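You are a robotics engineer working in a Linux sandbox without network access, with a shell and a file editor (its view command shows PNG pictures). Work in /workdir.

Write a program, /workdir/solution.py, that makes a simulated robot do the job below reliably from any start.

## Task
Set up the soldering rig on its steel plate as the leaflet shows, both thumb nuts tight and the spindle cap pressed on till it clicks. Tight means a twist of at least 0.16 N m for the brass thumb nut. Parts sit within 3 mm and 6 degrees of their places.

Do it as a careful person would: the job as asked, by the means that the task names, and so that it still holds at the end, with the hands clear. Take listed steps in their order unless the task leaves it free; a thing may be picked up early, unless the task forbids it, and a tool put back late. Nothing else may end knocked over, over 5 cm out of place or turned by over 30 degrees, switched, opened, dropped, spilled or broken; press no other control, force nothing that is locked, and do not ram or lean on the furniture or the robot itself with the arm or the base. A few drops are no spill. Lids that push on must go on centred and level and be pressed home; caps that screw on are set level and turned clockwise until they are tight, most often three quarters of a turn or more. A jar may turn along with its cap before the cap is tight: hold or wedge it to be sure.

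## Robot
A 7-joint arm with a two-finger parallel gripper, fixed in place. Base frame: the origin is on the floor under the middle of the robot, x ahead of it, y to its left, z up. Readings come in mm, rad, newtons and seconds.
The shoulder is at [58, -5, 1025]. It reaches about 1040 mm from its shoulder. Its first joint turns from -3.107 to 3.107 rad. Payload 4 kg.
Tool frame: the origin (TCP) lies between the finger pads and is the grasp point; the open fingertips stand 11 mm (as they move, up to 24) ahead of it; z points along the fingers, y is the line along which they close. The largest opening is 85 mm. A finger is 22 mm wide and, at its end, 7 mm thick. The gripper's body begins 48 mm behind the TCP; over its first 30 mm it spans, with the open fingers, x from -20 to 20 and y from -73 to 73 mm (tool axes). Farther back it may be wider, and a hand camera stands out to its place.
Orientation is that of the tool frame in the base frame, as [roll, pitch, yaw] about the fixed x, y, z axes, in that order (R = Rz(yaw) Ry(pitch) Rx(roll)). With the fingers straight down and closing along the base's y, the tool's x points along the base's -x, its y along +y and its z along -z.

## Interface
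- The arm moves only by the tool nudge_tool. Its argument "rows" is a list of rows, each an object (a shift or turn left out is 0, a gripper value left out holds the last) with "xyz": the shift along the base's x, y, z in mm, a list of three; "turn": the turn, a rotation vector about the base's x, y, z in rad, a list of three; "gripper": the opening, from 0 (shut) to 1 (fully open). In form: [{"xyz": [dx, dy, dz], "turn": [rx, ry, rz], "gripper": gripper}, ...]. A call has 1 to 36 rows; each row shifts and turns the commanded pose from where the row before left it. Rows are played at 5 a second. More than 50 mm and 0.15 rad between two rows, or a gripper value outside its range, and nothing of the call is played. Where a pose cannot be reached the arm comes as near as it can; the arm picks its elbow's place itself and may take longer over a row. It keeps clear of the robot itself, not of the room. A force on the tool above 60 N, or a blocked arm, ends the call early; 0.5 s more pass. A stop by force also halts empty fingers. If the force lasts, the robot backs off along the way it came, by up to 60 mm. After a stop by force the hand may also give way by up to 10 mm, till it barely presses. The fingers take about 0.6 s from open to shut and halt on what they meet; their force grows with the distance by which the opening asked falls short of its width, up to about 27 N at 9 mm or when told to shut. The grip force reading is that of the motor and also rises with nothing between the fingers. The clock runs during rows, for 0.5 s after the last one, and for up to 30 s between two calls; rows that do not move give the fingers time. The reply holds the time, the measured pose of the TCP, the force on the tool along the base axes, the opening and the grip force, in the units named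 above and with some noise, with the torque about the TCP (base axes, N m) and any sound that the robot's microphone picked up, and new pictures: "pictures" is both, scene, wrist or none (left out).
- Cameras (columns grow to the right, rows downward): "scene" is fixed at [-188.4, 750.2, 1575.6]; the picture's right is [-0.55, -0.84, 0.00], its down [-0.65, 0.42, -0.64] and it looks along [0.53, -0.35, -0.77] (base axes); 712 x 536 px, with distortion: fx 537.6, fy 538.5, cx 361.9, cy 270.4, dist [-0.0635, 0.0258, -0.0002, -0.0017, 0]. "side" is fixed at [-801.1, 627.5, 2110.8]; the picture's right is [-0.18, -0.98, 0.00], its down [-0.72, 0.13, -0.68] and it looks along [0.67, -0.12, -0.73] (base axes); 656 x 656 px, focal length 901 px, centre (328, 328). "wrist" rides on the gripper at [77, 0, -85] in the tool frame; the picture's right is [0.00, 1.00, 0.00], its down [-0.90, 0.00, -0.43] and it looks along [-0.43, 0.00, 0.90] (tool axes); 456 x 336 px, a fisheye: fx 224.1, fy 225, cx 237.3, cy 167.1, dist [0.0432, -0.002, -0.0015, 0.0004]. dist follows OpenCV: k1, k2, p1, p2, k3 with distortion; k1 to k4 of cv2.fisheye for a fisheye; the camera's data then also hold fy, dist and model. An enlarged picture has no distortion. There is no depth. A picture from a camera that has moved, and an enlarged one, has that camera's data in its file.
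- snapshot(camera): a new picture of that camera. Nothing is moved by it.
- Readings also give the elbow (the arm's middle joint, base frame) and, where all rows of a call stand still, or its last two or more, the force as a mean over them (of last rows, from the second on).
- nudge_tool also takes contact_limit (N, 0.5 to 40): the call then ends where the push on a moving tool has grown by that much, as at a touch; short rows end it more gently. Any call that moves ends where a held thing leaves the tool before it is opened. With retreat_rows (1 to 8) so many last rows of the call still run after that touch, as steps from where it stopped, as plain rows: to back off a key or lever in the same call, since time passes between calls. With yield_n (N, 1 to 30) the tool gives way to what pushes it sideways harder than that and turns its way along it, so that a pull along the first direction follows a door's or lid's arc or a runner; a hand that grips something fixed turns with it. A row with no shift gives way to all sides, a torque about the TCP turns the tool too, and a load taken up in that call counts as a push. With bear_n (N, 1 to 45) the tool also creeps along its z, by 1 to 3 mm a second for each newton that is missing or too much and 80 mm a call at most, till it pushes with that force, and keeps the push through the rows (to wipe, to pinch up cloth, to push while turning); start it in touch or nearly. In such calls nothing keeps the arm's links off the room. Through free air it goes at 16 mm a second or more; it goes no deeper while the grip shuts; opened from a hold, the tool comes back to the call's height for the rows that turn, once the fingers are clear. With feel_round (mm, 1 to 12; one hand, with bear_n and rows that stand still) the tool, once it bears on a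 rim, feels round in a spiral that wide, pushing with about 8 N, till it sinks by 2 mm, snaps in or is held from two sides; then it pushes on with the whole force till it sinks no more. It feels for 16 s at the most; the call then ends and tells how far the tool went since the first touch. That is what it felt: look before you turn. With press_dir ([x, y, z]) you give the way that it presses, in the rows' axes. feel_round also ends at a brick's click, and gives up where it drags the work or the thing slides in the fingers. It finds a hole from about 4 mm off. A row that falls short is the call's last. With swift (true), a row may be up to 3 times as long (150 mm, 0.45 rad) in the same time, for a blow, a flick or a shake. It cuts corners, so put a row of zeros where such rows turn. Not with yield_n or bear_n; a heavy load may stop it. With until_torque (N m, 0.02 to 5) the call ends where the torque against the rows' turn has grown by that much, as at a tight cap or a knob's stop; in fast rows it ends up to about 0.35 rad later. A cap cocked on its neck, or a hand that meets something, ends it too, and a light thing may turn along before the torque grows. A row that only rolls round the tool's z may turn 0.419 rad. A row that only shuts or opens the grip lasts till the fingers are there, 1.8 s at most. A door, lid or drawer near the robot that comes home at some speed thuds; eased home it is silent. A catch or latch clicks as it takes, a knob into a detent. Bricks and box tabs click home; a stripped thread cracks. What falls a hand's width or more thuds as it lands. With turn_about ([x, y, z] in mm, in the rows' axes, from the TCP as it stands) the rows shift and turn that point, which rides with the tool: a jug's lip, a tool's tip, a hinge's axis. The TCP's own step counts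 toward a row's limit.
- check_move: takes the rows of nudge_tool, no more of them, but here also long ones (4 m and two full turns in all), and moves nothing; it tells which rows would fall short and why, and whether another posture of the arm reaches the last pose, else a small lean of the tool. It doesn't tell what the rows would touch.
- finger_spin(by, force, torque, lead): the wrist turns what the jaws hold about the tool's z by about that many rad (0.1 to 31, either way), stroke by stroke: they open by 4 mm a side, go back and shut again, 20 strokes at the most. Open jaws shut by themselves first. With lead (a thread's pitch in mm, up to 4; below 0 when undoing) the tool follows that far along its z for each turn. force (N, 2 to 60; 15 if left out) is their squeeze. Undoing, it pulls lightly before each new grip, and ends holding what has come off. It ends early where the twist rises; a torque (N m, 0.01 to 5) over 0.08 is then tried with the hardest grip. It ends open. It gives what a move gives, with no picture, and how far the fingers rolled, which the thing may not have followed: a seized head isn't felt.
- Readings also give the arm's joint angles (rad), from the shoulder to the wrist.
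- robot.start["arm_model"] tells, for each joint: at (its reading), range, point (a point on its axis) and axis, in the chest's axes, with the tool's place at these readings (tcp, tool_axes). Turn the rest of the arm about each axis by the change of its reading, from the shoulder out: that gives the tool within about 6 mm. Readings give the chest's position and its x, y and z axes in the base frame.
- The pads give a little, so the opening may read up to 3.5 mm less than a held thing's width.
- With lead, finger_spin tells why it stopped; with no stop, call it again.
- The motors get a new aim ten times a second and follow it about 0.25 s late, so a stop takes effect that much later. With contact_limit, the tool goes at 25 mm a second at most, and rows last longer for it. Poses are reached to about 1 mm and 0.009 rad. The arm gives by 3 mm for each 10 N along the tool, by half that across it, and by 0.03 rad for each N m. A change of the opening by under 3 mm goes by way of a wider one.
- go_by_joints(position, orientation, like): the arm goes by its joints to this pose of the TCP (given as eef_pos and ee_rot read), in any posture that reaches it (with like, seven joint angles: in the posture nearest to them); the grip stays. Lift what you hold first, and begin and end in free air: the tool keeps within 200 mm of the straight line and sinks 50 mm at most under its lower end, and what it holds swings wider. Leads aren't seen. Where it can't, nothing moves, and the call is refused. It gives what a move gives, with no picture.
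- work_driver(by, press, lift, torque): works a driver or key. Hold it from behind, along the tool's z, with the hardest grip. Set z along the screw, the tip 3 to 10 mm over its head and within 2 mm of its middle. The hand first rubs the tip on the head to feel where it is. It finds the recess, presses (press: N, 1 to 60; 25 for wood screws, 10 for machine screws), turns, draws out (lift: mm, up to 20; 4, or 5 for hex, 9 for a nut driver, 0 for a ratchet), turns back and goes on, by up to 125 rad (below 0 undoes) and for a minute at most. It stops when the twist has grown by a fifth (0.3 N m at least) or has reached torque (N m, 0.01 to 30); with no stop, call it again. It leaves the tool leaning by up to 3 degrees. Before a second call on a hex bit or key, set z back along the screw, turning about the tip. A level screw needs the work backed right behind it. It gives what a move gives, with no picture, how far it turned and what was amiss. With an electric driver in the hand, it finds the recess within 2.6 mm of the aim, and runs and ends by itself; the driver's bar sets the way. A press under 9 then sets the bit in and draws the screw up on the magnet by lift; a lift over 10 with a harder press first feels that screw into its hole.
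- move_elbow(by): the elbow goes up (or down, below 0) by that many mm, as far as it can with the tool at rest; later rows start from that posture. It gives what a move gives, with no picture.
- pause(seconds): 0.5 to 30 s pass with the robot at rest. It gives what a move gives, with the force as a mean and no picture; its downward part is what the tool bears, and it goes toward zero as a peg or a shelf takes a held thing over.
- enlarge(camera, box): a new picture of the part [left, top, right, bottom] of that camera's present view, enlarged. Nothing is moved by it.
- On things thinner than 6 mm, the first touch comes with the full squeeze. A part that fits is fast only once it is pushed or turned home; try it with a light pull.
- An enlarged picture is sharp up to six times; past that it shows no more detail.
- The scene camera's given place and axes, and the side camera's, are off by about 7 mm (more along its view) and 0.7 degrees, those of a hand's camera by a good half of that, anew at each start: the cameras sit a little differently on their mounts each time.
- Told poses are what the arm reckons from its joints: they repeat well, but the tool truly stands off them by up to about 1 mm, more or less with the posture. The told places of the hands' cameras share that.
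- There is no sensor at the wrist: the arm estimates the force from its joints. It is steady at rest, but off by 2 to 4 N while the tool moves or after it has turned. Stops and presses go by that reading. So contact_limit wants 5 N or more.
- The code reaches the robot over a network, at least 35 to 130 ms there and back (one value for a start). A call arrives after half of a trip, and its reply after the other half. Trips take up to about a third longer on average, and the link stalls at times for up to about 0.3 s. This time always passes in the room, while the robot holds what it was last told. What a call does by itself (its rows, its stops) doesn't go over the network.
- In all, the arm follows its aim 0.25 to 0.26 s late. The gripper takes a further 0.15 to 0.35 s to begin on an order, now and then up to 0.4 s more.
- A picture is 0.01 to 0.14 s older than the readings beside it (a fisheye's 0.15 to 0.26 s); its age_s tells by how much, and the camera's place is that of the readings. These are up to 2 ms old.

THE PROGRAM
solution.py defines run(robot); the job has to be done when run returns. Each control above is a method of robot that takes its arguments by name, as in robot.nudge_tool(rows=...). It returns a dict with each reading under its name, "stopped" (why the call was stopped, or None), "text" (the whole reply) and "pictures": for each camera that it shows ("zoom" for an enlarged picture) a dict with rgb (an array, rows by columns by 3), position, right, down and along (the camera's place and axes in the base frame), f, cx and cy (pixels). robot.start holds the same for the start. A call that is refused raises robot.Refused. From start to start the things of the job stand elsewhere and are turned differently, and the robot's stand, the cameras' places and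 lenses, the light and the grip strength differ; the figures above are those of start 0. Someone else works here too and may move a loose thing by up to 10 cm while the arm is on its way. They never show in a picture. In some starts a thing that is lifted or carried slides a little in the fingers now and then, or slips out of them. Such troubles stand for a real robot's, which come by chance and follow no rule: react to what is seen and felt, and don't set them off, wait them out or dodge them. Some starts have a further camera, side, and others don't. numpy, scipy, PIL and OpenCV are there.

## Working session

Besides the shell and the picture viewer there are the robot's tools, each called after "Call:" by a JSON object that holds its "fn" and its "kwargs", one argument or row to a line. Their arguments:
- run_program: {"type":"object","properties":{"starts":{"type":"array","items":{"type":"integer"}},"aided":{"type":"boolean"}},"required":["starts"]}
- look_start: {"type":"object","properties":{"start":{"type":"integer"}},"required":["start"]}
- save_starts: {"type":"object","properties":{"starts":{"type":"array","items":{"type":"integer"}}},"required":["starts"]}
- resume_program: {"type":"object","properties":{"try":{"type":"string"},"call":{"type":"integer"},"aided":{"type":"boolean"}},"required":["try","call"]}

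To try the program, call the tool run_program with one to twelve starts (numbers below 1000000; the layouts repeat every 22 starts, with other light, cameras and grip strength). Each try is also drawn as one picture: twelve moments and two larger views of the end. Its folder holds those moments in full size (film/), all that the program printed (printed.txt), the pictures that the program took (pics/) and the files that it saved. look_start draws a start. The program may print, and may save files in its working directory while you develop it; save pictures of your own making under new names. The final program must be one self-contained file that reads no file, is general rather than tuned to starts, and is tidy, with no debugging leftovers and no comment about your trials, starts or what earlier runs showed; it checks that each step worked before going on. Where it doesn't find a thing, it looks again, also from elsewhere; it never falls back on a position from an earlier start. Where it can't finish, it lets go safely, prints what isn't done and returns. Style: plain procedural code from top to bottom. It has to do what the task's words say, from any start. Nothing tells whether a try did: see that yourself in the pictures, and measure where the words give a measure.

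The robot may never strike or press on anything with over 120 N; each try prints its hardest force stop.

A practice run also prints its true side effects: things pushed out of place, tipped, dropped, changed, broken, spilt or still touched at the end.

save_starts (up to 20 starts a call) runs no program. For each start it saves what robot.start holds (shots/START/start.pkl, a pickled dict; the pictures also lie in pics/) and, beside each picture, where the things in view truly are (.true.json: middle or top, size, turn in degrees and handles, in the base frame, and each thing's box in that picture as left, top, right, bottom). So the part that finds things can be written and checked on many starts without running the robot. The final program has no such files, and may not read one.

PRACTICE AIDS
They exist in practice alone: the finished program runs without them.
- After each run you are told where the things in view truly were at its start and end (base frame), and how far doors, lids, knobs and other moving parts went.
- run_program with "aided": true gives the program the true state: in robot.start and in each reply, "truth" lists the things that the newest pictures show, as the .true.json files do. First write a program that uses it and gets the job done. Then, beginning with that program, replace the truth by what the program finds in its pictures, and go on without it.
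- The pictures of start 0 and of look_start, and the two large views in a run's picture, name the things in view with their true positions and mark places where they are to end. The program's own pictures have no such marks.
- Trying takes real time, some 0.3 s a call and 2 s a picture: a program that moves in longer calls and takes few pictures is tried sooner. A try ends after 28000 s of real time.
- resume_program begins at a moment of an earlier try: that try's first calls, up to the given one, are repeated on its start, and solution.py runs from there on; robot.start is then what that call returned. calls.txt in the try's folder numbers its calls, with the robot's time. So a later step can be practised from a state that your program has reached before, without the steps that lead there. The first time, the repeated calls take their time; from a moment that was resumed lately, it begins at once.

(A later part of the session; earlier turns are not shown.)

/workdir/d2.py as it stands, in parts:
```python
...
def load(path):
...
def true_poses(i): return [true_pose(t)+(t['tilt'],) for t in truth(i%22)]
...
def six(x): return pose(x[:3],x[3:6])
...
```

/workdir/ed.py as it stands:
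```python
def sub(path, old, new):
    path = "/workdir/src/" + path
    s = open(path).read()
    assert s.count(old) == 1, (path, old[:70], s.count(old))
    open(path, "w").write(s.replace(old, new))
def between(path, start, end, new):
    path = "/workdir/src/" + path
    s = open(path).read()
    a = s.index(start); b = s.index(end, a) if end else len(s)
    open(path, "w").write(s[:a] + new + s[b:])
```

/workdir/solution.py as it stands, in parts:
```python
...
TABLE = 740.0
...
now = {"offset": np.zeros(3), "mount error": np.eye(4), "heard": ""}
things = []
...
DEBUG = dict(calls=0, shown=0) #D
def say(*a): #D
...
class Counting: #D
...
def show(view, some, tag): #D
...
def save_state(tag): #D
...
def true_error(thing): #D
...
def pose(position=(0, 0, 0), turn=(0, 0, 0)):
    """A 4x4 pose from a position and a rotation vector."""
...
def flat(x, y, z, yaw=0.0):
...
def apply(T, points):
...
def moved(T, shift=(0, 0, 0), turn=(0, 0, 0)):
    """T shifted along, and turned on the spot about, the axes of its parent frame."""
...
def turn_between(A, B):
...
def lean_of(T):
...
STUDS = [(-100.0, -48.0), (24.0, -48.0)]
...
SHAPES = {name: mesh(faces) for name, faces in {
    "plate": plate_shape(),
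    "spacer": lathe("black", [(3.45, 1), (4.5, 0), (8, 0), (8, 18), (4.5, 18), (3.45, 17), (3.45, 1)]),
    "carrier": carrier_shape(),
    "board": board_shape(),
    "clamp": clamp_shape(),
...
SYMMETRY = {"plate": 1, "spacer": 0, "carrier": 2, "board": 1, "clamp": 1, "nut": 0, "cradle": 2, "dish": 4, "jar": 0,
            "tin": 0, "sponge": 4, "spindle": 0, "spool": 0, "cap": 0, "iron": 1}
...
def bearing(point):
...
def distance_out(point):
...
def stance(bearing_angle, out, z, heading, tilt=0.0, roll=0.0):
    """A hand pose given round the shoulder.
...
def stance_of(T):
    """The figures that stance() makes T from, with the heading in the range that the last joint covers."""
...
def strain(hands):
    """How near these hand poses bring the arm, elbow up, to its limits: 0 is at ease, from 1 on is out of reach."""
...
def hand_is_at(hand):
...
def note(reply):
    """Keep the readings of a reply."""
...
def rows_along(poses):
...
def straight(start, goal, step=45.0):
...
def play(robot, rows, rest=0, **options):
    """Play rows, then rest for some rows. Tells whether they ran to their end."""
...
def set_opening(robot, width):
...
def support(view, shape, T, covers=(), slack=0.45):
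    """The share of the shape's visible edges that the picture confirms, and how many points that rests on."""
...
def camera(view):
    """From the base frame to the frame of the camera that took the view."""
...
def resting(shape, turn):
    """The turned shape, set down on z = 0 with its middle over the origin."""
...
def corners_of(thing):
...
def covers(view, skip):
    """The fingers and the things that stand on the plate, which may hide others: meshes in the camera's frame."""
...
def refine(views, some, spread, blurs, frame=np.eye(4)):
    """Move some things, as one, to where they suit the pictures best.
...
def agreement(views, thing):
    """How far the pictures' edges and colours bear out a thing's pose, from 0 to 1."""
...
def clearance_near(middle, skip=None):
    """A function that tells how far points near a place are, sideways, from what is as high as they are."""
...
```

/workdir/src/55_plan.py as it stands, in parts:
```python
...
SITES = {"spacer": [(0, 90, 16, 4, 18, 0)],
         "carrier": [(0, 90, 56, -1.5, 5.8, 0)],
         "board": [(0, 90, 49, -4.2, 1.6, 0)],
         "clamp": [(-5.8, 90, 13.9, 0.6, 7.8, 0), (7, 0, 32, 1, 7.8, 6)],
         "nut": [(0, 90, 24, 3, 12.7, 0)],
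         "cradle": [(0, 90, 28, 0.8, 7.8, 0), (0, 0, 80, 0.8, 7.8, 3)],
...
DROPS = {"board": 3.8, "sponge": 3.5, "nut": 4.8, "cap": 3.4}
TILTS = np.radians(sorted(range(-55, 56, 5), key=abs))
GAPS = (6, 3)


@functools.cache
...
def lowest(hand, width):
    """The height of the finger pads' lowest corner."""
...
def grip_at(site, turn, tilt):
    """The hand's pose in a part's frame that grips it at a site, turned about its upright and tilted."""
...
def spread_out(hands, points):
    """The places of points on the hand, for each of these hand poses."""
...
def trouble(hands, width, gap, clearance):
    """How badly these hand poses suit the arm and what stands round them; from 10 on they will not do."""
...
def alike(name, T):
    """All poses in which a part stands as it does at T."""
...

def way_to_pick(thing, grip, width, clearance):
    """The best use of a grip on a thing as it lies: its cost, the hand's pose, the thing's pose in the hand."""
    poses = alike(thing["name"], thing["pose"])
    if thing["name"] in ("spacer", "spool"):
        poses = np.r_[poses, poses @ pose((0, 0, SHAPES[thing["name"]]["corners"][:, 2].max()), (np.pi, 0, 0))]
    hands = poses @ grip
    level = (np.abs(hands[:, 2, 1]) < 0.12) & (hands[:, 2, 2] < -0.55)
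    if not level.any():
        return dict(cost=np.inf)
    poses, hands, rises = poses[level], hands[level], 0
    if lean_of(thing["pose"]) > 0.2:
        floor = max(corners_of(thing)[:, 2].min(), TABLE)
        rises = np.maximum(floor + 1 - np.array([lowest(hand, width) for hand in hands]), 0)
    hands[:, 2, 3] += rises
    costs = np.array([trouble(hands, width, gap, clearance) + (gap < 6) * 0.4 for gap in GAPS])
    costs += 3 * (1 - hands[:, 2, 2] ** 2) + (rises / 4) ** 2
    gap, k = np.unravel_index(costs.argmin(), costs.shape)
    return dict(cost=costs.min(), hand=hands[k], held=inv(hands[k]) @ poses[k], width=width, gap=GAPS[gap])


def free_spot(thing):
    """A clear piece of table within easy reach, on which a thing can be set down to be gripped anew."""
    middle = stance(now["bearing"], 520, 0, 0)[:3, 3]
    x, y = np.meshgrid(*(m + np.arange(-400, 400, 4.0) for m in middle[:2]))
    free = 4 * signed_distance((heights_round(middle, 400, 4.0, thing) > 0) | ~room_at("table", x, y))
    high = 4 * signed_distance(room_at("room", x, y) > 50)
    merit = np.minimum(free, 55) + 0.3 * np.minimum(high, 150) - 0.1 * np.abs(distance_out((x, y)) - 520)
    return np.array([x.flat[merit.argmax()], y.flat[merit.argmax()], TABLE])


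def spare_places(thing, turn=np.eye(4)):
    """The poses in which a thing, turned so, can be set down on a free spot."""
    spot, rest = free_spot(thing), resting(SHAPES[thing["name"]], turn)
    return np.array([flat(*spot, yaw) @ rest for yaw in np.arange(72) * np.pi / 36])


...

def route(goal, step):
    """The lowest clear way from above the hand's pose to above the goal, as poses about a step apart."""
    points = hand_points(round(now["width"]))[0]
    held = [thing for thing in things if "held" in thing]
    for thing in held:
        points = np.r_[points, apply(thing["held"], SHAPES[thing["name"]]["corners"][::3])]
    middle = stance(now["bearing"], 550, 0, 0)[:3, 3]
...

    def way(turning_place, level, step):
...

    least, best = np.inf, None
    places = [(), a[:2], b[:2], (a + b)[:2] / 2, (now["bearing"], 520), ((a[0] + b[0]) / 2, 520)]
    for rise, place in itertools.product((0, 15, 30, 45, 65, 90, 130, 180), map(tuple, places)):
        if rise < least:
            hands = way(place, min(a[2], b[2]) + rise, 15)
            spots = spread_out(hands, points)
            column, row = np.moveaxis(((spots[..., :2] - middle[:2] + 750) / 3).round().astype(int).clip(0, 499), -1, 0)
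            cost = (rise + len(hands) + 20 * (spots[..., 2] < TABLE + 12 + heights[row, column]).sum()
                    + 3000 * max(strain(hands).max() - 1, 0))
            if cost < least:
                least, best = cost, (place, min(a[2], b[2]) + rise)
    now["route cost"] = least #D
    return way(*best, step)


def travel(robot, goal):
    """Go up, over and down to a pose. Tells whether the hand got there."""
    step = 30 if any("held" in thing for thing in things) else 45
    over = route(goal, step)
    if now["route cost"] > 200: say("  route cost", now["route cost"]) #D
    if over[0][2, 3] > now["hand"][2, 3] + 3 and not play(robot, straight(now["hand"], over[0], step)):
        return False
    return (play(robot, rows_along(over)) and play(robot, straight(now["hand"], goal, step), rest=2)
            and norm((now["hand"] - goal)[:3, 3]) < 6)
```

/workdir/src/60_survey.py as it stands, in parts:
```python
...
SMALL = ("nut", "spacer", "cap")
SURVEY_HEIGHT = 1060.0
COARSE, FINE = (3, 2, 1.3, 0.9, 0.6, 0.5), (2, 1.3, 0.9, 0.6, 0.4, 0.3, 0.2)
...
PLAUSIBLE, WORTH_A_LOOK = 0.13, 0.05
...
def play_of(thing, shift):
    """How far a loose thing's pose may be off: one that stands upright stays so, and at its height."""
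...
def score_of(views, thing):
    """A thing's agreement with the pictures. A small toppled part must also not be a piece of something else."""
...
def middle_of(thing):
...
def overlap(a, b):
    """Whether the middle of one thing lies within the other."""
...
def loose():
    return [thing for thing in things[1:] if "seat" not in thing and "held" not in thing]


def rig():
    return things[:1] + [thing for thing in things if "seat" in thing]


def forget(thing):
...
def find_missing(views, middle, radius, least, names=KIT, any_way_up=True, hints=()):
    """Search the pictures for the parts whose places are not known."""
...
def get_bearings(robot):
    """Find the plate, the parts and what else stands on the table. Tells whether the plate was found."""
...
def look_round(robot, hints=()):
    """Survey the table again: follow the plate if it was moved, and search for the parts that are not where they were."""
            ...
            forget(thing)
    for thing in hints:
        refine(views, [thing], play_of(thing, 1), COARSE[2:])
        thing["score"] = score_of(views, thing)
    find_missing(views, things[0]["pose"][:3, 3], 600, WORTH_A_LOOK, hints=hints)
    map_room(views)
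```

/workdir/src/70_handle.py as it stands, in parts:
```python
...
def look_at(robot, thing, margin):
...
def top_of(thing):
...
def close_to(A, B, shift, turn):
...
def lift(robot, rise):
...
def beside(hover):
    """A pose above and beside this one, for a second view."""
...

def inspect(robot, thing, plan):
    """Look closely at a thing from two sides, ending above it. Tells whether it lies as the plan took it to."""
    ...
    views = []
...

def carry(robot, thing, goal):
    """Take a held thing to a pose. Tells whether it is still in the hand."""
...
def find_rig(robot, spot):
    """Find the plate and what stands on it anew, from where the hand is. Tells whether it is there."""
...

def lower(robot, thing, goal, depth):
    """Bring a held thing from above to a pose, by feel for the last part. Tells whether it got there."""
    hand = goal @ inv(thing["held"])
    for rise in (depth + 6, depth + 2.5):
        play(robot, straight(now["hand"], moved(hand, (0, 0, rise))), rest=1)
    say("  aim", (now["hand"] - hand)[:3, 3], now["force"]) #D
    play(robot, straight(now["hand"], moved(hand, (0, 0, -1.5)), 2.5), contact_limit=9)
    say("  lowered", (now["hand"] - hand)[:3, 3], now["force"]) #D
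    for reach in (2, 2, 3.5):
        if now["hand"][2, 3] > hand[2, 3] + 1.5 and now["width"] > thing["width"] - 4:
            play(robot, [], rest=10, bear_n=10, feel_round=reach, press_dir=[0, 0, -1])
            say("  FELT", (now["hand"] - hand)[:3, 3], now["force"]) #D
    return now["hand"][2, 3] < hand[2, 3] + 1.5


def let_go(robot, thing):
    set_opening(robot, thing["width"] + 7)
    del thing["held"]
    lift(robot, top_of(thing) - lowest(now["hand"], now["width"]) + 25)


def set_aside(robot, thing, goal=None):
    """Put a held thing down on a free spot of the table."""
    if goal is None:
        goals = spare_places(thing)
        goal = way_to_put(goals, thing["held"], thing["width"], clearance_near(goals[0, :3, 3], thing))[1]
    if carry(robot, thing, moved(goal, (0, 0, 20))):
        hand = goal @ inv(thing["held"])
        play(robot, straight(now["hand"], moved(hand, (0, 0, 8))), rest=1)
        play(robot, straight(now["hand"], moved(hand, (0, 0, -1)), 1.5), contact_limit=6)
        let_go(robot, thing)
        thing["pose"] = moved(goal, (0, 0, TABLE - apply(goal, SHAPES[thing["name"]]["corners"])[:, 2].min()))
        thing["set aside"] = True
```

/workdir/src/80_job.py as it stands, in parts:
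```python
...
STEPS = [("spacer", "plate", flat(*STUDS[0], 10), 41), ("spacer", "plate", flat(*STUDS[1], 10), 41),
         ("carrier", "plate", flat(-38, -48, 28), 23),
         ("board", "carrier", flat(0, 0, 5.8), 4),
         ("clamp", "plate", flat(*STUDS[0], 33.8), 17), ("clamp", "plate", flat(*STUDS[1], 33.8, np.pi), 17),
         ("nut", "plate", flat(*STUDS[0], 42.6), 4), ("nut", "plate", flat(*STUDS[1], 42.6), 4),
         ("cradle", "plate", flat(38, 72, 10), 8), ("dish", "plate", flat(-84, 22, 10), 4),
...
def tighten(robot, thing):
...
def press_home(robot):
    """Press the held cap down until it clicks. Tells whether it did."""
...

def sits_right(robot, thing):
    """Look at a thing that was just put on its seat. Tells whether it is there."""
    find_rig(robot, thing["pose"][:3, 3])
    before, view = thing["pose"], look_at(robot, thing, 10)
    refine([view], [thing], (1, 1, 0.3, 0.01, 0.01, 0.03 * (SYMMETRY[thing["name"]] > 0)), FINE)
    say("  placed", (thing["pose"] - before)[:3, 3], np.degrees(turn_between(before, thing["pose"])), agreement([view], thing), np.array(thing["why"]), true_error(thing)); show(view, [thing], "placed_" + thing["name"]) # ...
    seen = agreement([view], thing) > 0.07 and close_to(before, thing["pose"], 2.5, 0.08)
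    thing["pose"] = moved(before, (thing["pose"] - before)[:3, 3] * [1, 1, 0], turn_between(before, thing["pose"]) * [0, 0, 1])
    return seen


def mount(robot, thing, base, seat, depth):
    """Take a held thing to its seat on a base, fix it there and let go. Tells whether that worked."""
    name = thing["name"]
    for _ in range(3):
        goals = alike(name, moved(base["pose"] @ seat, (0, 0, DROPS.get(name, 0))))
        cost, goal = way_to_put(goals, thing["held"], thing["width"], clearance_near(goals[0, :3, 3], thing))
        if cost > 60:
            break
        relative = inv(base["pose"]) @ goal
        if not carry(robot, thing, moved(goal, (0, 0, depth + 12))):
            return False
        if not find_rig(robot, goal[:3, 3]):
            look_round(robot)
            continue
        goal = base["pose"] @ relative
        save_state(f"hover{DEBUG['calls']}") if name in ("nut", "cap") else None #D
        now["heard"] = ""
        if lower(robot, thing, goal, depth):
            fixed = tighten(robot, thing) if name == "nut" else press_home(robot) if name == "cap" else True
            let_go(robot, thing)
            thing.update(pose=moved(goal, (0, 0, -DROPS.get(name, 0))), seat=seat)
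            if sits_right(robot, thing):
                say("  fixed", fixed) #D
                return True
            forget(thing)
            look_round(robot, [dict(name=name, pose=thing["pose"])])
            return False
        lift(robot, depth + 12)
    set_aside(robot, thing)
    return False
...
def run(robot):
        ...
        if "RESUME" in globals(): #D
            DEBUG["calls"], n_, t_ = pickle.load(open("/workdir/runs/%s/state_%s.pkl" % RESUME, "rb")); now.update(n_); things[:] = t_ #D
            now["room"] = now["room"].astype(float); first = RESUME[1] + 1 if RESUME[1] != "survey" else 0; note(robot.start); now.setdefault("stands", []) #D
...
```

```bash
. /workdir/env.sh; cp -r src src_v2; cat > /tmp/e1.py <<'E'
import sys; sys.path.insert(0,'/workdir')
from ed import *
sub("55_plan.py", '''"carrier": [(0, 90, 56, -1.5, 5.8, 0)],
         "board": [(0, 90, 49, -4.2, 1.6, 0)],''', '''"carrier": [(0, 90, 56, -7, 5.8, 0), (0, 90, 56, -1.2, 5.8, 2)],
         "board": [(0, 90, 49, -4.2, 1.6, 0), (0, 90, 49, -1.2, 1.6, 8)],''')
between("55_plan.py", "def way_to_pick(", "def free_spot(", '''def upside_down(name):
    return pose((0, 0, SHAPES[name]["corners"][:, 2].max()), (np.pi, 0, 0))


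def way_to_pick(thing, grip, width, clearance):
    """The best use of a grip on a thing as it lies: its cost, the hand's pose, the thing's pose in the hand."""
    poses = alike(thing["name"], thing["pose"])
    if thing["name"] in REVERSIBLE:
        poses = np.r_[poses, poses @ upside_down(thing["name"])]
    elif lean_of(thing["pose"]) > 2:
        grip = upside_down(thing["name"]) @ grip
    hands = poses @ grip
    level = (np.abs(hands[:, 2, 1]) < 0.12) & (hands[:, 2, 2] < -0.55)
    if not level.any():
        return dict(cost=np.inf)
    poses, hands, rises = poses[level], hands[level], 0
    if lean_of(thing["pose"]) > 0.2:
        floor = max(corners_of(thing)[:, 2].min(), TABLE)
        rises = np.maximum(floor + 1 - np.array([lowest(hand, width) for hand in hands]), 0)
    hands[:, 2, 3] += rises
    costs = np.array([trouble(pose((0, 0, 1.2)) @ hands, width, gap, clearance) + (gap < 6) * 0.4 for gap in GAPS])
    costs += 3 * (1 - hands[:, 2, 2] ** 2) + (rises / 4) ** 2
    gap, k = np.unravel_index(costs.argmin(), costs.shape)
    return dict(cost=costs.min(), hand=hands[k], held=inv(hands[k]) @ poses[k], width=width, gap=GAPS[gap])


''')
between("55_plan.py", "def spare_places(", "def route(", '''def lying_at(name, spot, turn=np.eye(4)):
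    """The poses in which a part, turned so, can be set down on a spot."""
    rest = resting(SHAPES[name], turn)
    return np.array([flat(*spot, yaw) @ rest for yaw in np.arange(72) * np.pi / 36])


def way_to_put(goals, held, width, clearance, slack=0.0):
    """The best of these goals for a thing that is held so: its cost and the goal, raised where the fingers need it."""
    hands = goals @ inv(held)
    if hands[0, 2, 2] > -0.55:
        return np.inf, None
    raised = max(TABLE + 0.7 - lowest(hands[0], width), 0)
    costs = trouble(pose((0, 0, raised + slack)) @ hands, width, 3, clearance)
    return costs.min() + raised, pose((0, 0, raised)) @ goals[costs.argmin()]


def plan_move(thing, seat):
    """The best grip for taking a thing to its seat; or, if none serves for both ends, to a free spot on the table.

    There it is stood upright; one that lies upside down is first laid on its side.
    """
    name, best = thing["name"], dict(cost=np.inf)
    at_pick = clearance_near(thing["pose"][:3, 3], thing)
    upright, overturned = lean_of(thing["pose"]) < 0.2, lean_of(thing["pose"]) > 2 and name not in REVERSIBLE
    for detour in (0, 5):
        if detour > best["cost"] or (detour and best["cost"] < 40 and (name == "board" or "set aside" in thing)):
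            break
        spot = free_spot(thing) if detour else seat[:3, 3]
        goals = lying_at(name, spot) if detour else alike(name, moved(seat, (0, 0, DROPS.get(name, 0))))
        at_goal = clearance_near(spot, thing)
        dislike_of_tilt = 0.3
        if name == "nut" and not detour:
            dislike_of_tilt = 20 if strain(goals @ grip_at(SITES[name][0], 0, 0)).min() < 1 or not upright else 1
        for tilt, site, turn in itertools.product(TILTS, SITES[name], (0, np.pi) if SYMMETRY[name] else (0,)):
            cost = detour + site[5] + 3 * tilt ** 2 + (tilt != 0) * dislike_of_tilt
            pick = way_to_pick(thing, grip_at(site, turn, tilt), site[2], at_pick) if cost < best["cost"] else best
            if cost + pick["cost"] < best["cost"]:
                if overturned and detour:
                    closing, along = pick["held"][1:3, :3]
                    quarter = np.pi / 2 * closing * -np.sign(np.cross(closing, along)[2])
                    goals = lying_at(name, spot, pose(turn=quarter))
                more, goal = way_to_put(goals, pick["held"], site[2], at_goal)
                if cost + pick["cost"] + more < best["cost"]:
                    best = dict(pick, cost=cost + pick["cost"] + more, goal=goal, direct=not detour)
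    return best


''')
sub("55_plan.py", '''GAPS = (6, 3)
''', '''GAPS = (6, 3)
REVERSIBLE = ("spacer", "spool", "sponge")
''')
between("55_plan.py", "    least, best = np.inf, None", None, '''    least, best = np.inf, None
    places = [(), a[:2], b[:2], (a + b)[:2] / 2, (now["bearing"], 520), ((a[0] + b[0]) / 2, 520)]
    for rise, place in itertools.product((0, 15, 30, 45, 65, 90, 130, 180), map(tuple, places)):
        if rise < least:
            hands = way(place, min(a[2], b[2]) + rise, 15)
            spots = spread_out(hands, points)
            column, row = np.moveaxis(((spots[..., :2] - middle[:2] + 750) / 3).round().astype(int).clip(0, 499), -1, 0)
            room = spots[..., 2] - TABLE - heights[row, column]
            cost = rise + len(hands) + 20 * (room < 12).sum() + 3000 * max(strain(hands).max() - 1, 0)
            if cost < least:
                least, best, clear = cost, (place, min(a[2], b[2]) + rise), room.min() > 3
    now["route cost"] = least #D
    return way(*best, step), clear


def travel(robot, goal):
    """Go up, over and down to a pose, by feel where the way is not clear. Tells whether the hand got there."""
    step = 30 if any("held" in thing for thing in things) else 45
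    over, clear = route(goal, step)
    if now["route cost"] > 200 or not clear: say("  route cost", now["route cost"], clear) #D
    if over[0][2, 3] > now["hand"][2, 3] + 3 and not play(robot, straight(now["hand"], over[0], step)):
        return False
    return (play(robot, rows_along(over), **({} if clear else dict(contact_limit=12)))
            and play(robot, straight(now["hand"], goal, step), rest=2) and norm((now["hand"] - goal)[:3, 3]) < 6)


''')
sub("55_plan.py", '''as poses about a step apart."""
    points = hand_points''', '''as poses about a step apart, and whether it is clear."""
    points = hand_points''')
sub("55_plan.py", "The lowest clear way from above", "The best way from above")

between("70_handle.py", "def inspect(", "def carry(", '''def viewpoint(thing):
    """A pose above a thing from which to look at it."""
    x, y, _ = middle_of(thing)
    poses = np.array([stance(bearing((x, y)), distance_out((x, y)), top_of(thing) + 60, heading, tilt)
                      for tilt in (0, 0.35, 0.7) for heading in np.arange(-12, 0) * np.pi / 6])
    return poses[(trouble(poses, now["width"], 0, clearance_near(middle_of(thing))) + poses[:, 2, 2]).argmin()]


def fit_aslant(views, thing):
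    """Let a thing lean, and lie higher or lower, if that suits the pictures much better."""
    before = thing["pose"], agreement(views, thing)
    refine(views, [thing], (3, 3, 5, 0.15, 0.15, 0.1 * (SYMMETRY[thing["name"]] > 0)), (6, 4, 3) + FINE)
    say("  aslant", before[1], agreement(views, thing), (thing["pose"] - before[0])[:3, 3], np.degrees(turn_between(before[0], thing["pose"]))) #D
    if agreement(views, thing) < 1.25 * before[1] + 0.02:
        thing["pose"] = before[0]


def inspect(robot, thing, hover):
    """Look closely at a thing from two sides, ending above it. Tells whether it lies as it was thought to."""
    before = thing["pose"]
    views = []
    for goal in (beside(hover), hover):
        arrived = travel(robot, goal)
        views.append(look_at(robot, thing, 14))
    refine(views, [thing], play_of(thing, 3), (4, 3) + FINE)
    if thing["disturbed"]:
        fit_aslant(views, thing)
    say("  two views", six(thing["pose"] @ inv(before))[3:], (thing["pose"] - before)[:3, 3], "z", thing["pose"][2, 3] - TABLE, agreement(views[:1], thing)) #D
    refine(views[1:], [thing], play_of(thing, 1) * np.array([1, 1, 0.1, 0.2, 0.2, 1]), FINE[2:])
    score = score_of(views[1:], thing)
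    say("  near view", (thing["pose"] - before)[:3, 3], score, np.array(thing["why"]), true_error(thing)); show(views[1], [thing], "pick_" + thing["name"]) #D
    unsure = lean_of(thing["pose"]) > 0.2 and "searched" not in thing
    if unsure or score < (0.3 if thing["name"] in SMALL or thing["disturbed"] else PLAUSIBLE):
        forget(thing)
        views[1] = look_at(robot, thing, 45)
        thing["score"] = 1.2 * score_of(views, thing)
        find_missing(views, before[:3, 3], 50, 0.08, [thing["name"]], hints=[thing] * int(score > 0.1))
        things[-1]["searched"] = True
        if things[-1] is not thing:
            now["refuted"] += [thing] * (things[-1]["name"] != thing["name"] or not overlap(things[-1], thing))
            return False
    return arrived and close_to(before, thing["pose"], 5, 0.06)


def grip(robot, thing, plan, hand):
    """Go down to a thing and grip it. Tells whether the fingers found it."""
    above = now["hand"]
    play(robot, straight(above, moved(hand, (0, 0, above[2, 3] - hand[2, 3] - 15))), rest=1)
    play(robot, straight(now["hand"], hand, 3), contact_limit=8)
    say("  down", six(inv(hand) @ now["hand"]), now["force"]) #D
    if now["hand"][2, 3] < hand[2, 3] + 2.5:
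        play(robot, [dict(gripper=0)], rest=2)
        say("  gripped", now["width"], plan["width"], six(inv(hand) @ now["hand"]), now["force"]) #D
        if -4.5 < now["width"] - plan["width"] < 2.5:
            shift = (inv(now["hand"]) @ hand @ plan["held"] - plan["held"])[:3, 3] * [1, 0, 1]
            thing.update(held=moved(plan["held"], shift), gripped=moved(plan["held"], shift), width=now["width"])
            return True
        set_opening(robot, plan["width"] + 2 * plan["gap"])
    lift(robot, above[2, 3] - now["hand"][2, 3])
    thing["disturbed"] = True
    return False


def in_fingers(thing):
    return now["width"] > thing["width"] - 4


def still_held(robot, thing):
    """Check that a thing is still in the hand, and find how it lies there: as gripped, slid down, or turned."""
    play(robot, [], rest=2)
    if not in_fingers(thing):
        say("  LOST", now["width"]) #D
        forget(thing)
        return False
    view = look_at(robot, thing, 10)
    say("  as gripped", now["width"] - thing["width"], true_error(thing)) #D
    gripped, others = now["hand"] @ thing["gripped"], covers(view, [thing])

    def borne_out(T):
        return support(view, SHAPES[thing["name"]], camera(view) @ T, others)[0]

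    slid = max((moved(gripped, (0, 0, -depth)) for depth in np.arange(1.5, 9)), key=borne_out)
    snug, free = ((0.5, 0.1, 0.25, 0.005, 0.02, 0.005), FINE[2:]), ((5, 0.1, 5, 0.005, 0.3, 0.005), (6, 4, 3) + FINE)
    best = -1
    for start, (spread, blurs), doubt in ((gripped, snug, 0), (slid, snug, 0.04), (gripped, free, 0.2)):
        if best + doubt < 0.82:
            thing["pose"] = start
            refine([view], [thing], spread, blurs, now["hand"])
            share = borne_out(thing["pose"]) - doubt
            say("  in hand" + " SLID" * int(share > best > 0), (inv(now["hand"]) @ thing["pose"] - thing["gripped"])[:3, 3], np.degrees(turn_between(thing["gripped"], inv(now["hand"]) @ thing["pose"]))[1], share + doubt, true_error(thing)) #D
            if share > best:
                best, thing["held"] = share, inv(now["hand"]) @ thing["pose"]
    hand_is_at(now["hand"])
    show(view, [thing], "hand_" + thing["name"]) #D
    return True


''')
between("70_handle.py", "def lower(", "def let_go(", '''def lower(robot, thing, goal, depth):
    """Bring a held thing from above to a pose, by feel for the last part. Tells whether it went in."""
    hand = goal @ inv(thing["held"])
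    slide = np.clip((hand - goal @ inv(thing["gripped"]))[2, 3], 0, 9)
    near_enough = 3.5 if thing["name"] in ("board", "sponge") else 1.5
    for rise in (depth + 6, depth + 2.5):
        play(robot, straight(now["hand"], moved(hand, (0, 0, rise))), rest=1)
    say("  aim", (now["hand"] - hand)[:3, 3], now["force"]) #D
    play(robot, straight(now["hand"], moved(hand, (0, 0, -1.5 - slide)), 2.5), contact_limit=9)
    say("  lowered", (now["hand"] - hand)[:3, 3], now["force"]) #D
    short, before = now["hand"][2, 3] - hand[2, 3], np.inf
    while near_enough < short < before - 1.5 and in_fingers(thing):
        play(robot, [], rest=10, bear_n=10, feel_round=2.5, press_dir=[0, 0, -1])
        say("  FELT", (now["hand"] - hand)[:3, 3], now["force"]) #D
        short, before = now["hand"][2, 3] - hand[2, 3], short
    return in_fingers(thing) and short < max(near_enough, min(depth - 2.5, 5))


''')
between("70_handle.py", "def set_aside(", None, '''def set_aside(robot, thing, goal=None):
    """Put a held thing down on a free spot of the table."""
    if goal is None:
        spot = free_spot(thing)
        turn = np.eye(4) if lean_of(thing["pose"]) < 0.2 else thing["pose"]
        goal = way_to_put(lying_at(thing["name"], spot, turn), thing["held"], thing["width"], clearance_near(spot, thing))[1]
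    if carry(robot, thing, moved(goal, (0, 0, 20))):
        hand = goal @ inv(thing["held"])
        play(robot, straight(now["hand"], moved(hand, (0, 0, 8))), rest=1)
        play(robot, straight(now["hand"], moved(hand, (0, 0, -1)), 1.5), contact_limit=6)
        let_go(robot, thing)
        thing["pose"] = moved(goal, (0, 0, TABLE - apply(goal, SHAPES[thing["name"]]["corners"])[:, 2].min()))
        thing["set aside"] = True


''')
between("80_job.py", "def sits_right(", None, '''def sits_right(robot, thing):
    """Look at a thing that was just put on its seat. Tells whether it is there."""
    find_rig(robot, thing["pose"][:3, 3])
    before, view = thing["pose"], look_at(robot, thing, 10)
    refine([view], [thing], (1, 1, 0.3, 0.01, 0.01, 0.03 * (SYMMETRY[thing["name"]] > 0)), FINE)
    say("  placed", (thing["pose"] - before)[:3, 3], np.degrees(turn_between(before, thing["pose"])), agreement([view], thing), np.array(thing["why"]), true_error(thing)); show(view, [thing], "placed_" + thing["name"]) #D
    level = moved(before, (thing["pose"] - before)[:3, 3] * [1, 1, 0], turn_between(before, thing["pose"]) * [0, 0, 1])
    fit_aslant([view], thing)
    seen = agreement([view], thing) > 0.07 and close_to(before, thing["pose"], 3, 0.06)
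    if seen:
        thing["pose"] = level
    return seen


def fix(robot, thing, target):
    """Tighten or press home a held thing that is on its seat, let go of it and check it. Tells whether all is well."""
    now["heard"] = ""
    name = thing["name"]
    fast = tighten(robot, thing) if name == "nut" else press_home(robot) if name == "cap" else True
    let_go(robot, thing)
    thing.update(pose=min(alike(name, target), key=lambda T: norm(turn_between(T, thing["pose"]))), seated=True)
    if sits_right(robot, thing) and fast:
        return True
    say("  NOT FIXED", fast) #D
    del thing["seated"]
    thing["disturbed"] = True
    return False


def mount(robot, thing, base, seat, depth):
    """Take a held thing to its seat on a base and fix it there. Tells whether that worked."""
    name = thing["name"]
    for _ in range(3):
        goals = alike(name, moved(base["pose"] @ seat, (0, 0, DROPS.get(name, 0))))
        cost, goal = way_to_put(goals, thing["held"], thing["width"], clearance_near(goals[0, :3, 3], thing), slack=2)
        if cost > 60:
            say("  NO WAY TO PUT", cost) #D
            break
        relative = inv(base["pose"]) @ goal
        if not carry(robot, thing, moved(goal, (0, 0, depth + 12))):
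            return False
        if not find_rig(robot, goal[:3, 3]):
            look_round(robot)
            continue
        save_state(f"hover{DEBUG['calls']}") if name in ("nut", "cap") else None #D
        if lower(robot, thing, base["pose"] @ relative, depth):
            return fix(robot, thing, base["pose"] @ seat)
        lift(robot, depth + 12)
    set_aside(robot, thing)
    return False


def on_seat(thing, target, height):
    """Whether a thing stands on its seat, or at most so high above it."""
    offset = (thing["pose"] - target)[:3, 3]
    return (norm(offset[:2]) < 2.5 and -3 < offset[2] < height
            and min(norm(turn_between(T, thing["pose"])) for T in alike(thing["name"], target)) < 0.07)


def do_step(robot, name, base_name, seat, depth):
    """Carry out one step of the leaflet, trying anew where something goes wrong. Tells whether it is done."""
    base = next(thing for thing in rig() if thing["name"] == base_name)
    if base_name == "carrier":
        base["pose"] = min(alike("carrier", base["pose"]), key=lambda T: norm(turn_between(T, things[0]["pose"])))
    for _ in range(14):
        target = base["pose"] @ seat
        choice = [thing for thing in loose() if thing["name"] == name]
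        if not choice:
            look_round(robot, [dict(name=name, pose=target)])
            continue
        thing = min(choice, key=lambda thing: lean_of(thing["pose"]) - 9 * (norm((thing["pose"] - target)[:2, 3]) < 20))
        before, plan = thing["pose"], plan_move(thing, target)
        if plan["cost"] > 40:
            say(name, "NO PLAN", plan["cost"], thing["pose"][:3, 3], true_error(thing)) #D
            if inspect(robot, thing, viewpoint(thing)):
                if name not in ("nut", "cap") and on_seat(thing, target, 2):
                    thing["seated"] = True
                    return True
                forget(thing)
                now["refuted"].append(thing)
            continue
        say(name, "cost", plan["cost"], plan["direct"], "gap", plan["gap"], "pick", np.degrees(stance_of(plan["hand"])[3:]), "place", np.degrees(stance_of(plan["goal"] @ inv(plan["held"]))[3:])) #D
        set_opening(robot, plan["width"] + 2 * plan["gap"])
        rise = top_of(thing) - lowest(plan["hand"], plan["width"]) + 20
        if not inspect(robot, thing, moved(plan["hand"], (0, 0, rise))):
            continue
        if name not in ("nut", "cap") and on_seat(thing, target, 2):
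            thing["seated"] = True
            return True
        started = name in ("nut", "cap") and on_seat(thing, target, 6)
        if not grip(robot, thing, plan, thing["pose"] @ inv(before) @ plan["hand"]):
            continue
        if started:
            if fix(robot, thing, target):
                return True
            continue
        lift(robot, rise)
        if still_held(robot, thing):
            if not plan["direct"]:
                set_aside(robot, thing, plan["goal"])
            elif mount(robot, thing, base, seat, depth):
                return True
    return False


def stand_clear(robot):
    """Put down whatever is still in the hand, and take the hand up and away."""
    for thing in things:
        if "held" in thing:
            depth = corners_of(thing)[:, 2].min() - TABLE + 2
            play(robot, straight(now["hand"], moved(now["hand"], (0, 0, -depth)), 4), contact_limit=7)
            let_go(robot, thing)
    if "room" in now:
        travel(robot, stance(now["bearing"], 520, SURVEY_HEIGHT, -np.pi / 2))


def run(robot):
    robot = Counting(robot) #D
    done = 0
    try:
        import cProfile; profile = cProfile.Profile(); profile.enable() #D
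        note(robot.start)
        if "RESUME" in globals(): #D
            DEBUG["calls"], n_, t_ = pickle.load(open("/workdir/runs/%s/state_%s.pkl" % RESUME, "rb")); now.update(n_); things[:] = t_ #D
            now["room"] = now["room"].astype(float); done = RESUME[1] + 1 if RESUME[1] != "survey" else 0; note(robot.start) #D
            for t in things: t.update(seated=True) if "seat" in t else None #D
        if "RESUME" in globals() or get_bearings(robot):
            save_state("survey") #D
            while done < len(STEPS) and do_step(robot, *STEPS[done]):
                save_state(done) #D
                done += 1
                if done == globals().get("LAST"): break #D
        stand_clear(robot)
    except robot.Refused as refusal:
        print("The robot refused a move:", refusal)
        stand_clear(robot)
    except Exception: #D
        import traceback; print(traceback.format_exc()) #D
    if done < len(STEPS):
        print("Not done:", ", ".join(step[0] for step in STEPS[done:]))
    else: #D
        print("ALL DONE", time.process_time()) #D
    profile.disable(); profile.dump_stats("profile.out") #D
    print(" " * 2500) #D
''')
import re,glob
for f in glob.glob('/workdir/src/*.py'):
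    s=open(f).read(); t=s.replace('"seat" in thing','"seated" in thing').replace('"seat" not in thing','"seated" not in thing')
    if t!=s: open(f,'w').write(t)
sub("60_survey.py", '''    for thing in hints:
        refine(views, [thing], play_of(thing, 1), COARSE[2:])
''', '''    for thing in hints:
        refine(views, [thing], play_of(thing, 1), COARSE[2:])
        fit_aslant(views, thing)
''')
E
python /tmp/e1.py; ./build.sh; grep -n "spare_places\|\"seat\"" solution.py; cat > studs.py <<'E'
from d2 import *
for i in range(20):
    P=[T for n,T,_ in true_poses(i) if n=='plate'][0]
    print(i, [round(distance_out(apply(P,(*s,0)))) for s in STUDS], round(distance_out(P[:3,3])))
E
python studs.py
```

```text
1690 solution.py
1672:            for t in things: t.update(seated=True) if "seat" in t else None #D
0 [553, 527] 578
1 [477, 469] 516
2 [789, 669] 705
3 [447, 424] 474
4 [557, 523] 574
5 [562, 539] 589
6 [502, 464] 516
7 [571, 534] 586
8 [450, 432] 481
9 [574, 533] 585
10 [455, 420] 471
11 [455, 413] 465
12 [563, 586] 534
13 [493, 463] 514
14 [491, 475] 523
15 [613, 628] 576
16 [639, 515] 538
17 [573, 577] 622
18 [485, 478] 525
19 [545, 485] 539
```

Call:
{"fn": "run_program", "kwargs": {
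  "starts": [24,23,51,56],
  "aided": true
}}

```text
start 24: the program ran to its end; ended at 1473 s after 682 calls; force stops 0; side effects: none; picture: runs/024_start24/film.png
truly, at the start (base frame, mm): steel base plate middle [583.0, 466.0, 765.0], turned -120.0 degrees; green carrier plate middle [408.0, 380.0, 758.0], turned -45.0 degrees; blue repair board middle [355.0, 645.0, 758.0], turned -45.0 degrees; black spacer middle [372.0, 330.0, 749.0], turned -103.0 degrees; red toe clamp middle [283.0, 629.0, 757.0], turned -45.0 degrees; black spacer middle [427.0, 525.0, 749.0], turned 63.0 degrees; red toe clamp middle [334.0, 578.0, 757.0], turned -45.0 degrees; reel spindle middle [150.0, 583.0, 767.0], turned 39.0 degrees; blue solder spool middle [541.0, 213.0, 754.0], turned -30.0 degrees; square steel dish middle [435.0, 690.0, 746.0], turned -40.0 degrees; yellow tip sponge middle [468.0, 762.0, 749.0], turned 52.0 degrees; brass wool tin middle [843.0, 307.0, 755.0], turned 148.0 degrees; shut flux jar middle [723.0, 241.0, 760.0], turned 158.0 degrees; grey iron cradle middle [765.0, 404.0, 757.0], turned 144.0 degrees; cordless iron middle [669.0, 301.0, 749.0], turned -148.0 degrees; brass thumb nut middle [211.0, 694.0, 746.0], turned 33.0 degrees
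truly, at the end (base frame, mm): steel base plate middle [582.0, 466.0, 765.0], turned -120.0 degrees; green carrier plate middle [559.0, 524.0, 773.0], turned 60.0 degrees; blue repair board middle [559.0, 524.0, 777.0], turned -120.0 degrees; black spacer middle [529.0, 470.0, 760.0], turned 23.0 degrees; red toe clamp middle [587.0, 571.0, 779.0], turned 60.0 degrees; black spacer middle [591.0, 577.0, 760.0], turned -43.0 degrees; red toe clamp middle [532.0, 476.0, 779.0], turned -120.0 degrees; reel spindle middle [501.0, 414.0, 781.0], turned -81.0 degrees; blue solder spool middle [501.0, 414.0, 782.0], turned 130.0 degrees; square steel dish middle [643.0, 529.0, 757.0], turned -30.0 degrees; yellow tip sponge middle [644.0, 529.0, 763.0], turned 59.0 degrees; brass wool tin middle [606.0, 463.0, 766.0], turned -142.0 degrees; shut flux jar middle [570.0, 402.0, 771.0], turned -142.0 degrees; grey iron cradle middle [625.0, 397.0, 768.0], turned 60.0 degrees; cordless iron middle [644.0, 430.0, 786.0], turned -120.0 degrees; brass thumb nut middle [591.0, 577.0, 789.0], turned -91.0 degrees

start 23: the program ran to its end; ended at 1611 s after 650 calls; force stops 0; side effects: none; picture: runs/024_start23/film.png
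truly, at the start (base frame, mm): steel base plate middle [413.0, 369.0, 765.0], turned -43.0 degrees; green carrier plate middle [312.0, 272.0, 758.0], turned -44.0 degrees; blue repair board middle [253.0, 508.0, 758.0], turned -53.0 degrees; black spacer middle [90.0, 572.0, 749.0], turned 122.0 degrees; red toe clamp middle [180.0, 502.0, 757.0], turned -53.0 degrees; black spacer middle [298.0, 606.0, 749.0], turned -140.0 degrees; red toe clamp middle [223.0, 444.0, 757.0], turned -53.0 degrees; reel spindle middle [359.0, 598.0, 767.0], turned 69.0 degrees; blue solder spool middle [498.0, 54.0, 754.0], turned -60.0 degrees; square steel dish middle [321.0, 711.0, 746.0], turned -8.0 degrees; yellow tip sponge middle [186.0, 641.0, 749.0], turned -22.0 degrees; brass wool tin middle [403.0, 171.0, 755.0], turned 55.0 degrees; shut flux jar middle [747.0, 250.0, 760.0], turned 99.0 degrees; grey iron cradle middle [550.0, 432.0, 757.0], turned 142.0 degrees; cordless iron middle [611.0, 252.0, 749.0], turned -120.0 degrees; brass thumb nut middle [422.0, 569.0, 746.0], turned -165.0 degrees
truly, at the end (base frame, mm): steel base plate middle [413.0, 368.0, 765.0], turned -43.0 degrees; green carrier plate middle [353.0, 359.0, 773.0], turned 137.0 degrees; blue repair board middle [352.0, 359.0, 777.0], turned -43.0 degrees; black spacer middle [308.0, 402.0, 760.0], turned 78.0 degrees; red toe clamp middle [313.0, 397.0, 779.0], turned 137.0 degrees; black spacer middle [398.0, 317.0, 760.0], turned 177.0 degrees; red toe clamp middle [393.0, 322.0, 779.0], turned -43.0 degrees; reel spindle middle [446.0, 278.0, 781.0], turned 117.0 degrees; blue solder spool middle [446.0, 278.0, 782.0], turned -163.0 degrees; square steel dish middle [367.0, 442.0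, 757.0], turned -43.0 degrees; yellow tip sponge middle [367.0, 442.0, 763.0], turned 47.0 degrees; brass wool tin middle [422.0, 391.0, 766.0], turned -47.0 degrees; shut flux jar middle [474.0, 342.0, 771.0], turned 21.0 degrees; grey iron cradle middle [490.0, 396.0, 768.0], turned -43.0 degrees; cordless iron middle [464.0, 420.0, 786.0], turned -43.0 degrees; brass thumb nut middle [398.0, 317.0, 789.0], turned 132.0 degrees

start 51: the program ran to its end; ended at 1114 s after 501 calls; force stops 0; side effects: none; picture: runs/024_start51/film.png
truly, at the start (base frame, mm): steel base plate middle [375.0, 488.0, 765.0], turned -45.0 degrees; green carrier plate middle [252.0, 398.0, 758.0], turned -41.0 degrees; blue repair board middle [213.0, 645.0, 758.0], turned -45.0 degrees; black spacer middle [94.0, 491.0, 749.0], turned -40.0 degrees; red toe clamp middle [142.0, 629.0, 757.0], turned -45.0 degrees; black spacer middle [217.0, 780.0, 749.0], turned 165.0 degrees; red toe clamp middle [193.0, 578.0, 757.0], turned -45.0 degrees; reel spindle middle [151.0, 784.0, 767.0], turned -98.0 degrees; blue solder spool middle [349.0, 269.0, 754.0], turned 61.0 degrees; square steel dish middle [285.0, 699.0, 746.0], turned -153.0 degrees; yellow tip sponge middle [351.0, 865.0, 749.0], turned -84.0 degrees; brass wool tin middle [456.0, 169.0, 755.0], turned -6.0 degrees; shut flux jar middle [565.0, 186.0, 760.0], turned -125.0 degrees; grey iron cradle middle [566.0, 359.0, 757.0], turned -68.0 degrees; cordless iron middle [487.0, 284.0, 749.0], turned 163.0 degrees; brass thumb nut middle [29.0, 598.0, 746.0], turned -167.0 degrees
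truly, at the end (base frame, mm): steel base plate middle [374.0, 488.0, 765.0], turned -45.0 degrees; green carrier plate middle [313.0, 481.0, 773.0], turned 135.0 degrees; blue repair board middle [313.0, 481.0, 777.0], turned -45.0 degrees; black spacer middle [357.0, 438.0, 760.0], turned 50.0 degrees; red toe clamp middle [353.0, 441.0, 779.0], turned -45.0 degrees; black spacer middle [270.0, 525.0, 760.0], turned -140.0 degrees; red toe clamp middle [274.0, 520.0, 779.0], turned 135.0 degrees; reel spindle middle [151.0, 784.0, 767.0], turned -98.0 degrees; blue solder spool middle [349.0, 269.0, 754.0], turned 61.0 degrees; square steel dish middle [330.0, 563.0, 757.0], turned -135.0 degrees; yellow tip sponge middle [330.0, 562.0, 763.0], turned -134.0 degrees; brass wool tin middle [384.0, 509.0, 766.0], turned -116.0 degrees; shut flux jar middle [433.0, 460.0, 771.0], turned -60.0 degrees; grey iron cradle middle [452.0, 513.0, 768.0], turned 135.0 degrees; cordless iron middle [487.0, 284.0, 749.0], turned 163.0 degrees; brass thumb nut middle [270.0, 525.0, 789.0], turned 128.0 degrees

start 56: the program ran to its end; ended at 1405 s after 555 calls; force stops 1, the hardest at 60 N; side effects: none; picture: runs/024_start56/film.png
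truly, at the start (base frame, mm): steel base plate middle [316.0, 462.0, 765.0], turned 135.0 degrees; green carrier plate middle [158.0, 343.0, 758.0], turned -47.0 degrees; blue repair board middle [143.0, 574.0, 758.0], turned -45.0 degrees; black spacer middle [-47.0, 473.0, 749.0], turned 27.0 degrees; red toe clamp middle [71.0, 558.0, 757.0], turned -45.0 degrees; black spacer middle [312.0, 638.0, 749.0], turned -85.0 degrees; red toe clamp middle [122.0, 507.0, 757.0], turned -45.0 degrees; reel spindle middle [189.0, 651.0, 767.0], turned 23.0 degrees; blue solder spool middle [335.0, 243.0, 754.0], turned -171.0 degrees; square steel dish middle [178.0, 744.0, 746.0], turned -132.0 degrees; yellow tip sponge middle [107.0, 687.0, 749.0], turned -140.0 degrees; brass wool tin middle [465.0, 246.0, 755.0], turned -63.0 degrees; shut flux jar middle [589.0, 180.0, 760.0], turned -140.0 degrees; grey iron cradle middle [655.0, 372.0, 757.0], turned -75.0 degrees; cordless iron middle [345.0, 120.0, 749.0], turned -37.0 degrees; brass thumb nut middle [-49.0, 548.0, 746.0], turned -79.0 degrees
truly, at the end (base frame, mm): steel base plate middle [316.0, 462.0, 765.0], turned 135.0 degrees; green carrier plate middle [376.0, 470.0, 773.0], turned -44.0 degrees; blue repair board middle [376.0, 470.0, 777.0], turned 136.0 degrees; black spacer middle [332.0, 513.0, 760.0], turned 158.0 degrees; red toe clamp middle [337.0, 508.0, 779.0], turned 136.0 degrees; black spacer middle [421.0, 426.0, 760.0], turned 21.0 degrees; red toe clamp middle [415.0, 431.0, 779.0], turned -45.0 degrees; reel spindle middle [286.0, 553.0, 781.0], turned 159.0 degrees; blue solder spool middle [286.0, 553.0, 782.0], turned -124.0 degrees; square steel dish middle [360.0, 388.0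, 757.0], turned -44.0 degrees; yellow tip sponge middle [361.0, 387.0, 763.0], turned -135.0 degrees; brass wool tin middle [306.0, 441.0, 766.0], turned 3.0 degrees; shut flux jar middle [257.0, 490.0, 771.0], turned 70.0 degrees; grey iron cradle middle [239.0, 438.0, 768.0], turned -45.0 degrees; cordless iron middle [265.0, 412.0, 786.0], turned 135.0 degrees; brass thumb nut middle [421.0, 426.0, 789.0], turned 36.0 degrees
```

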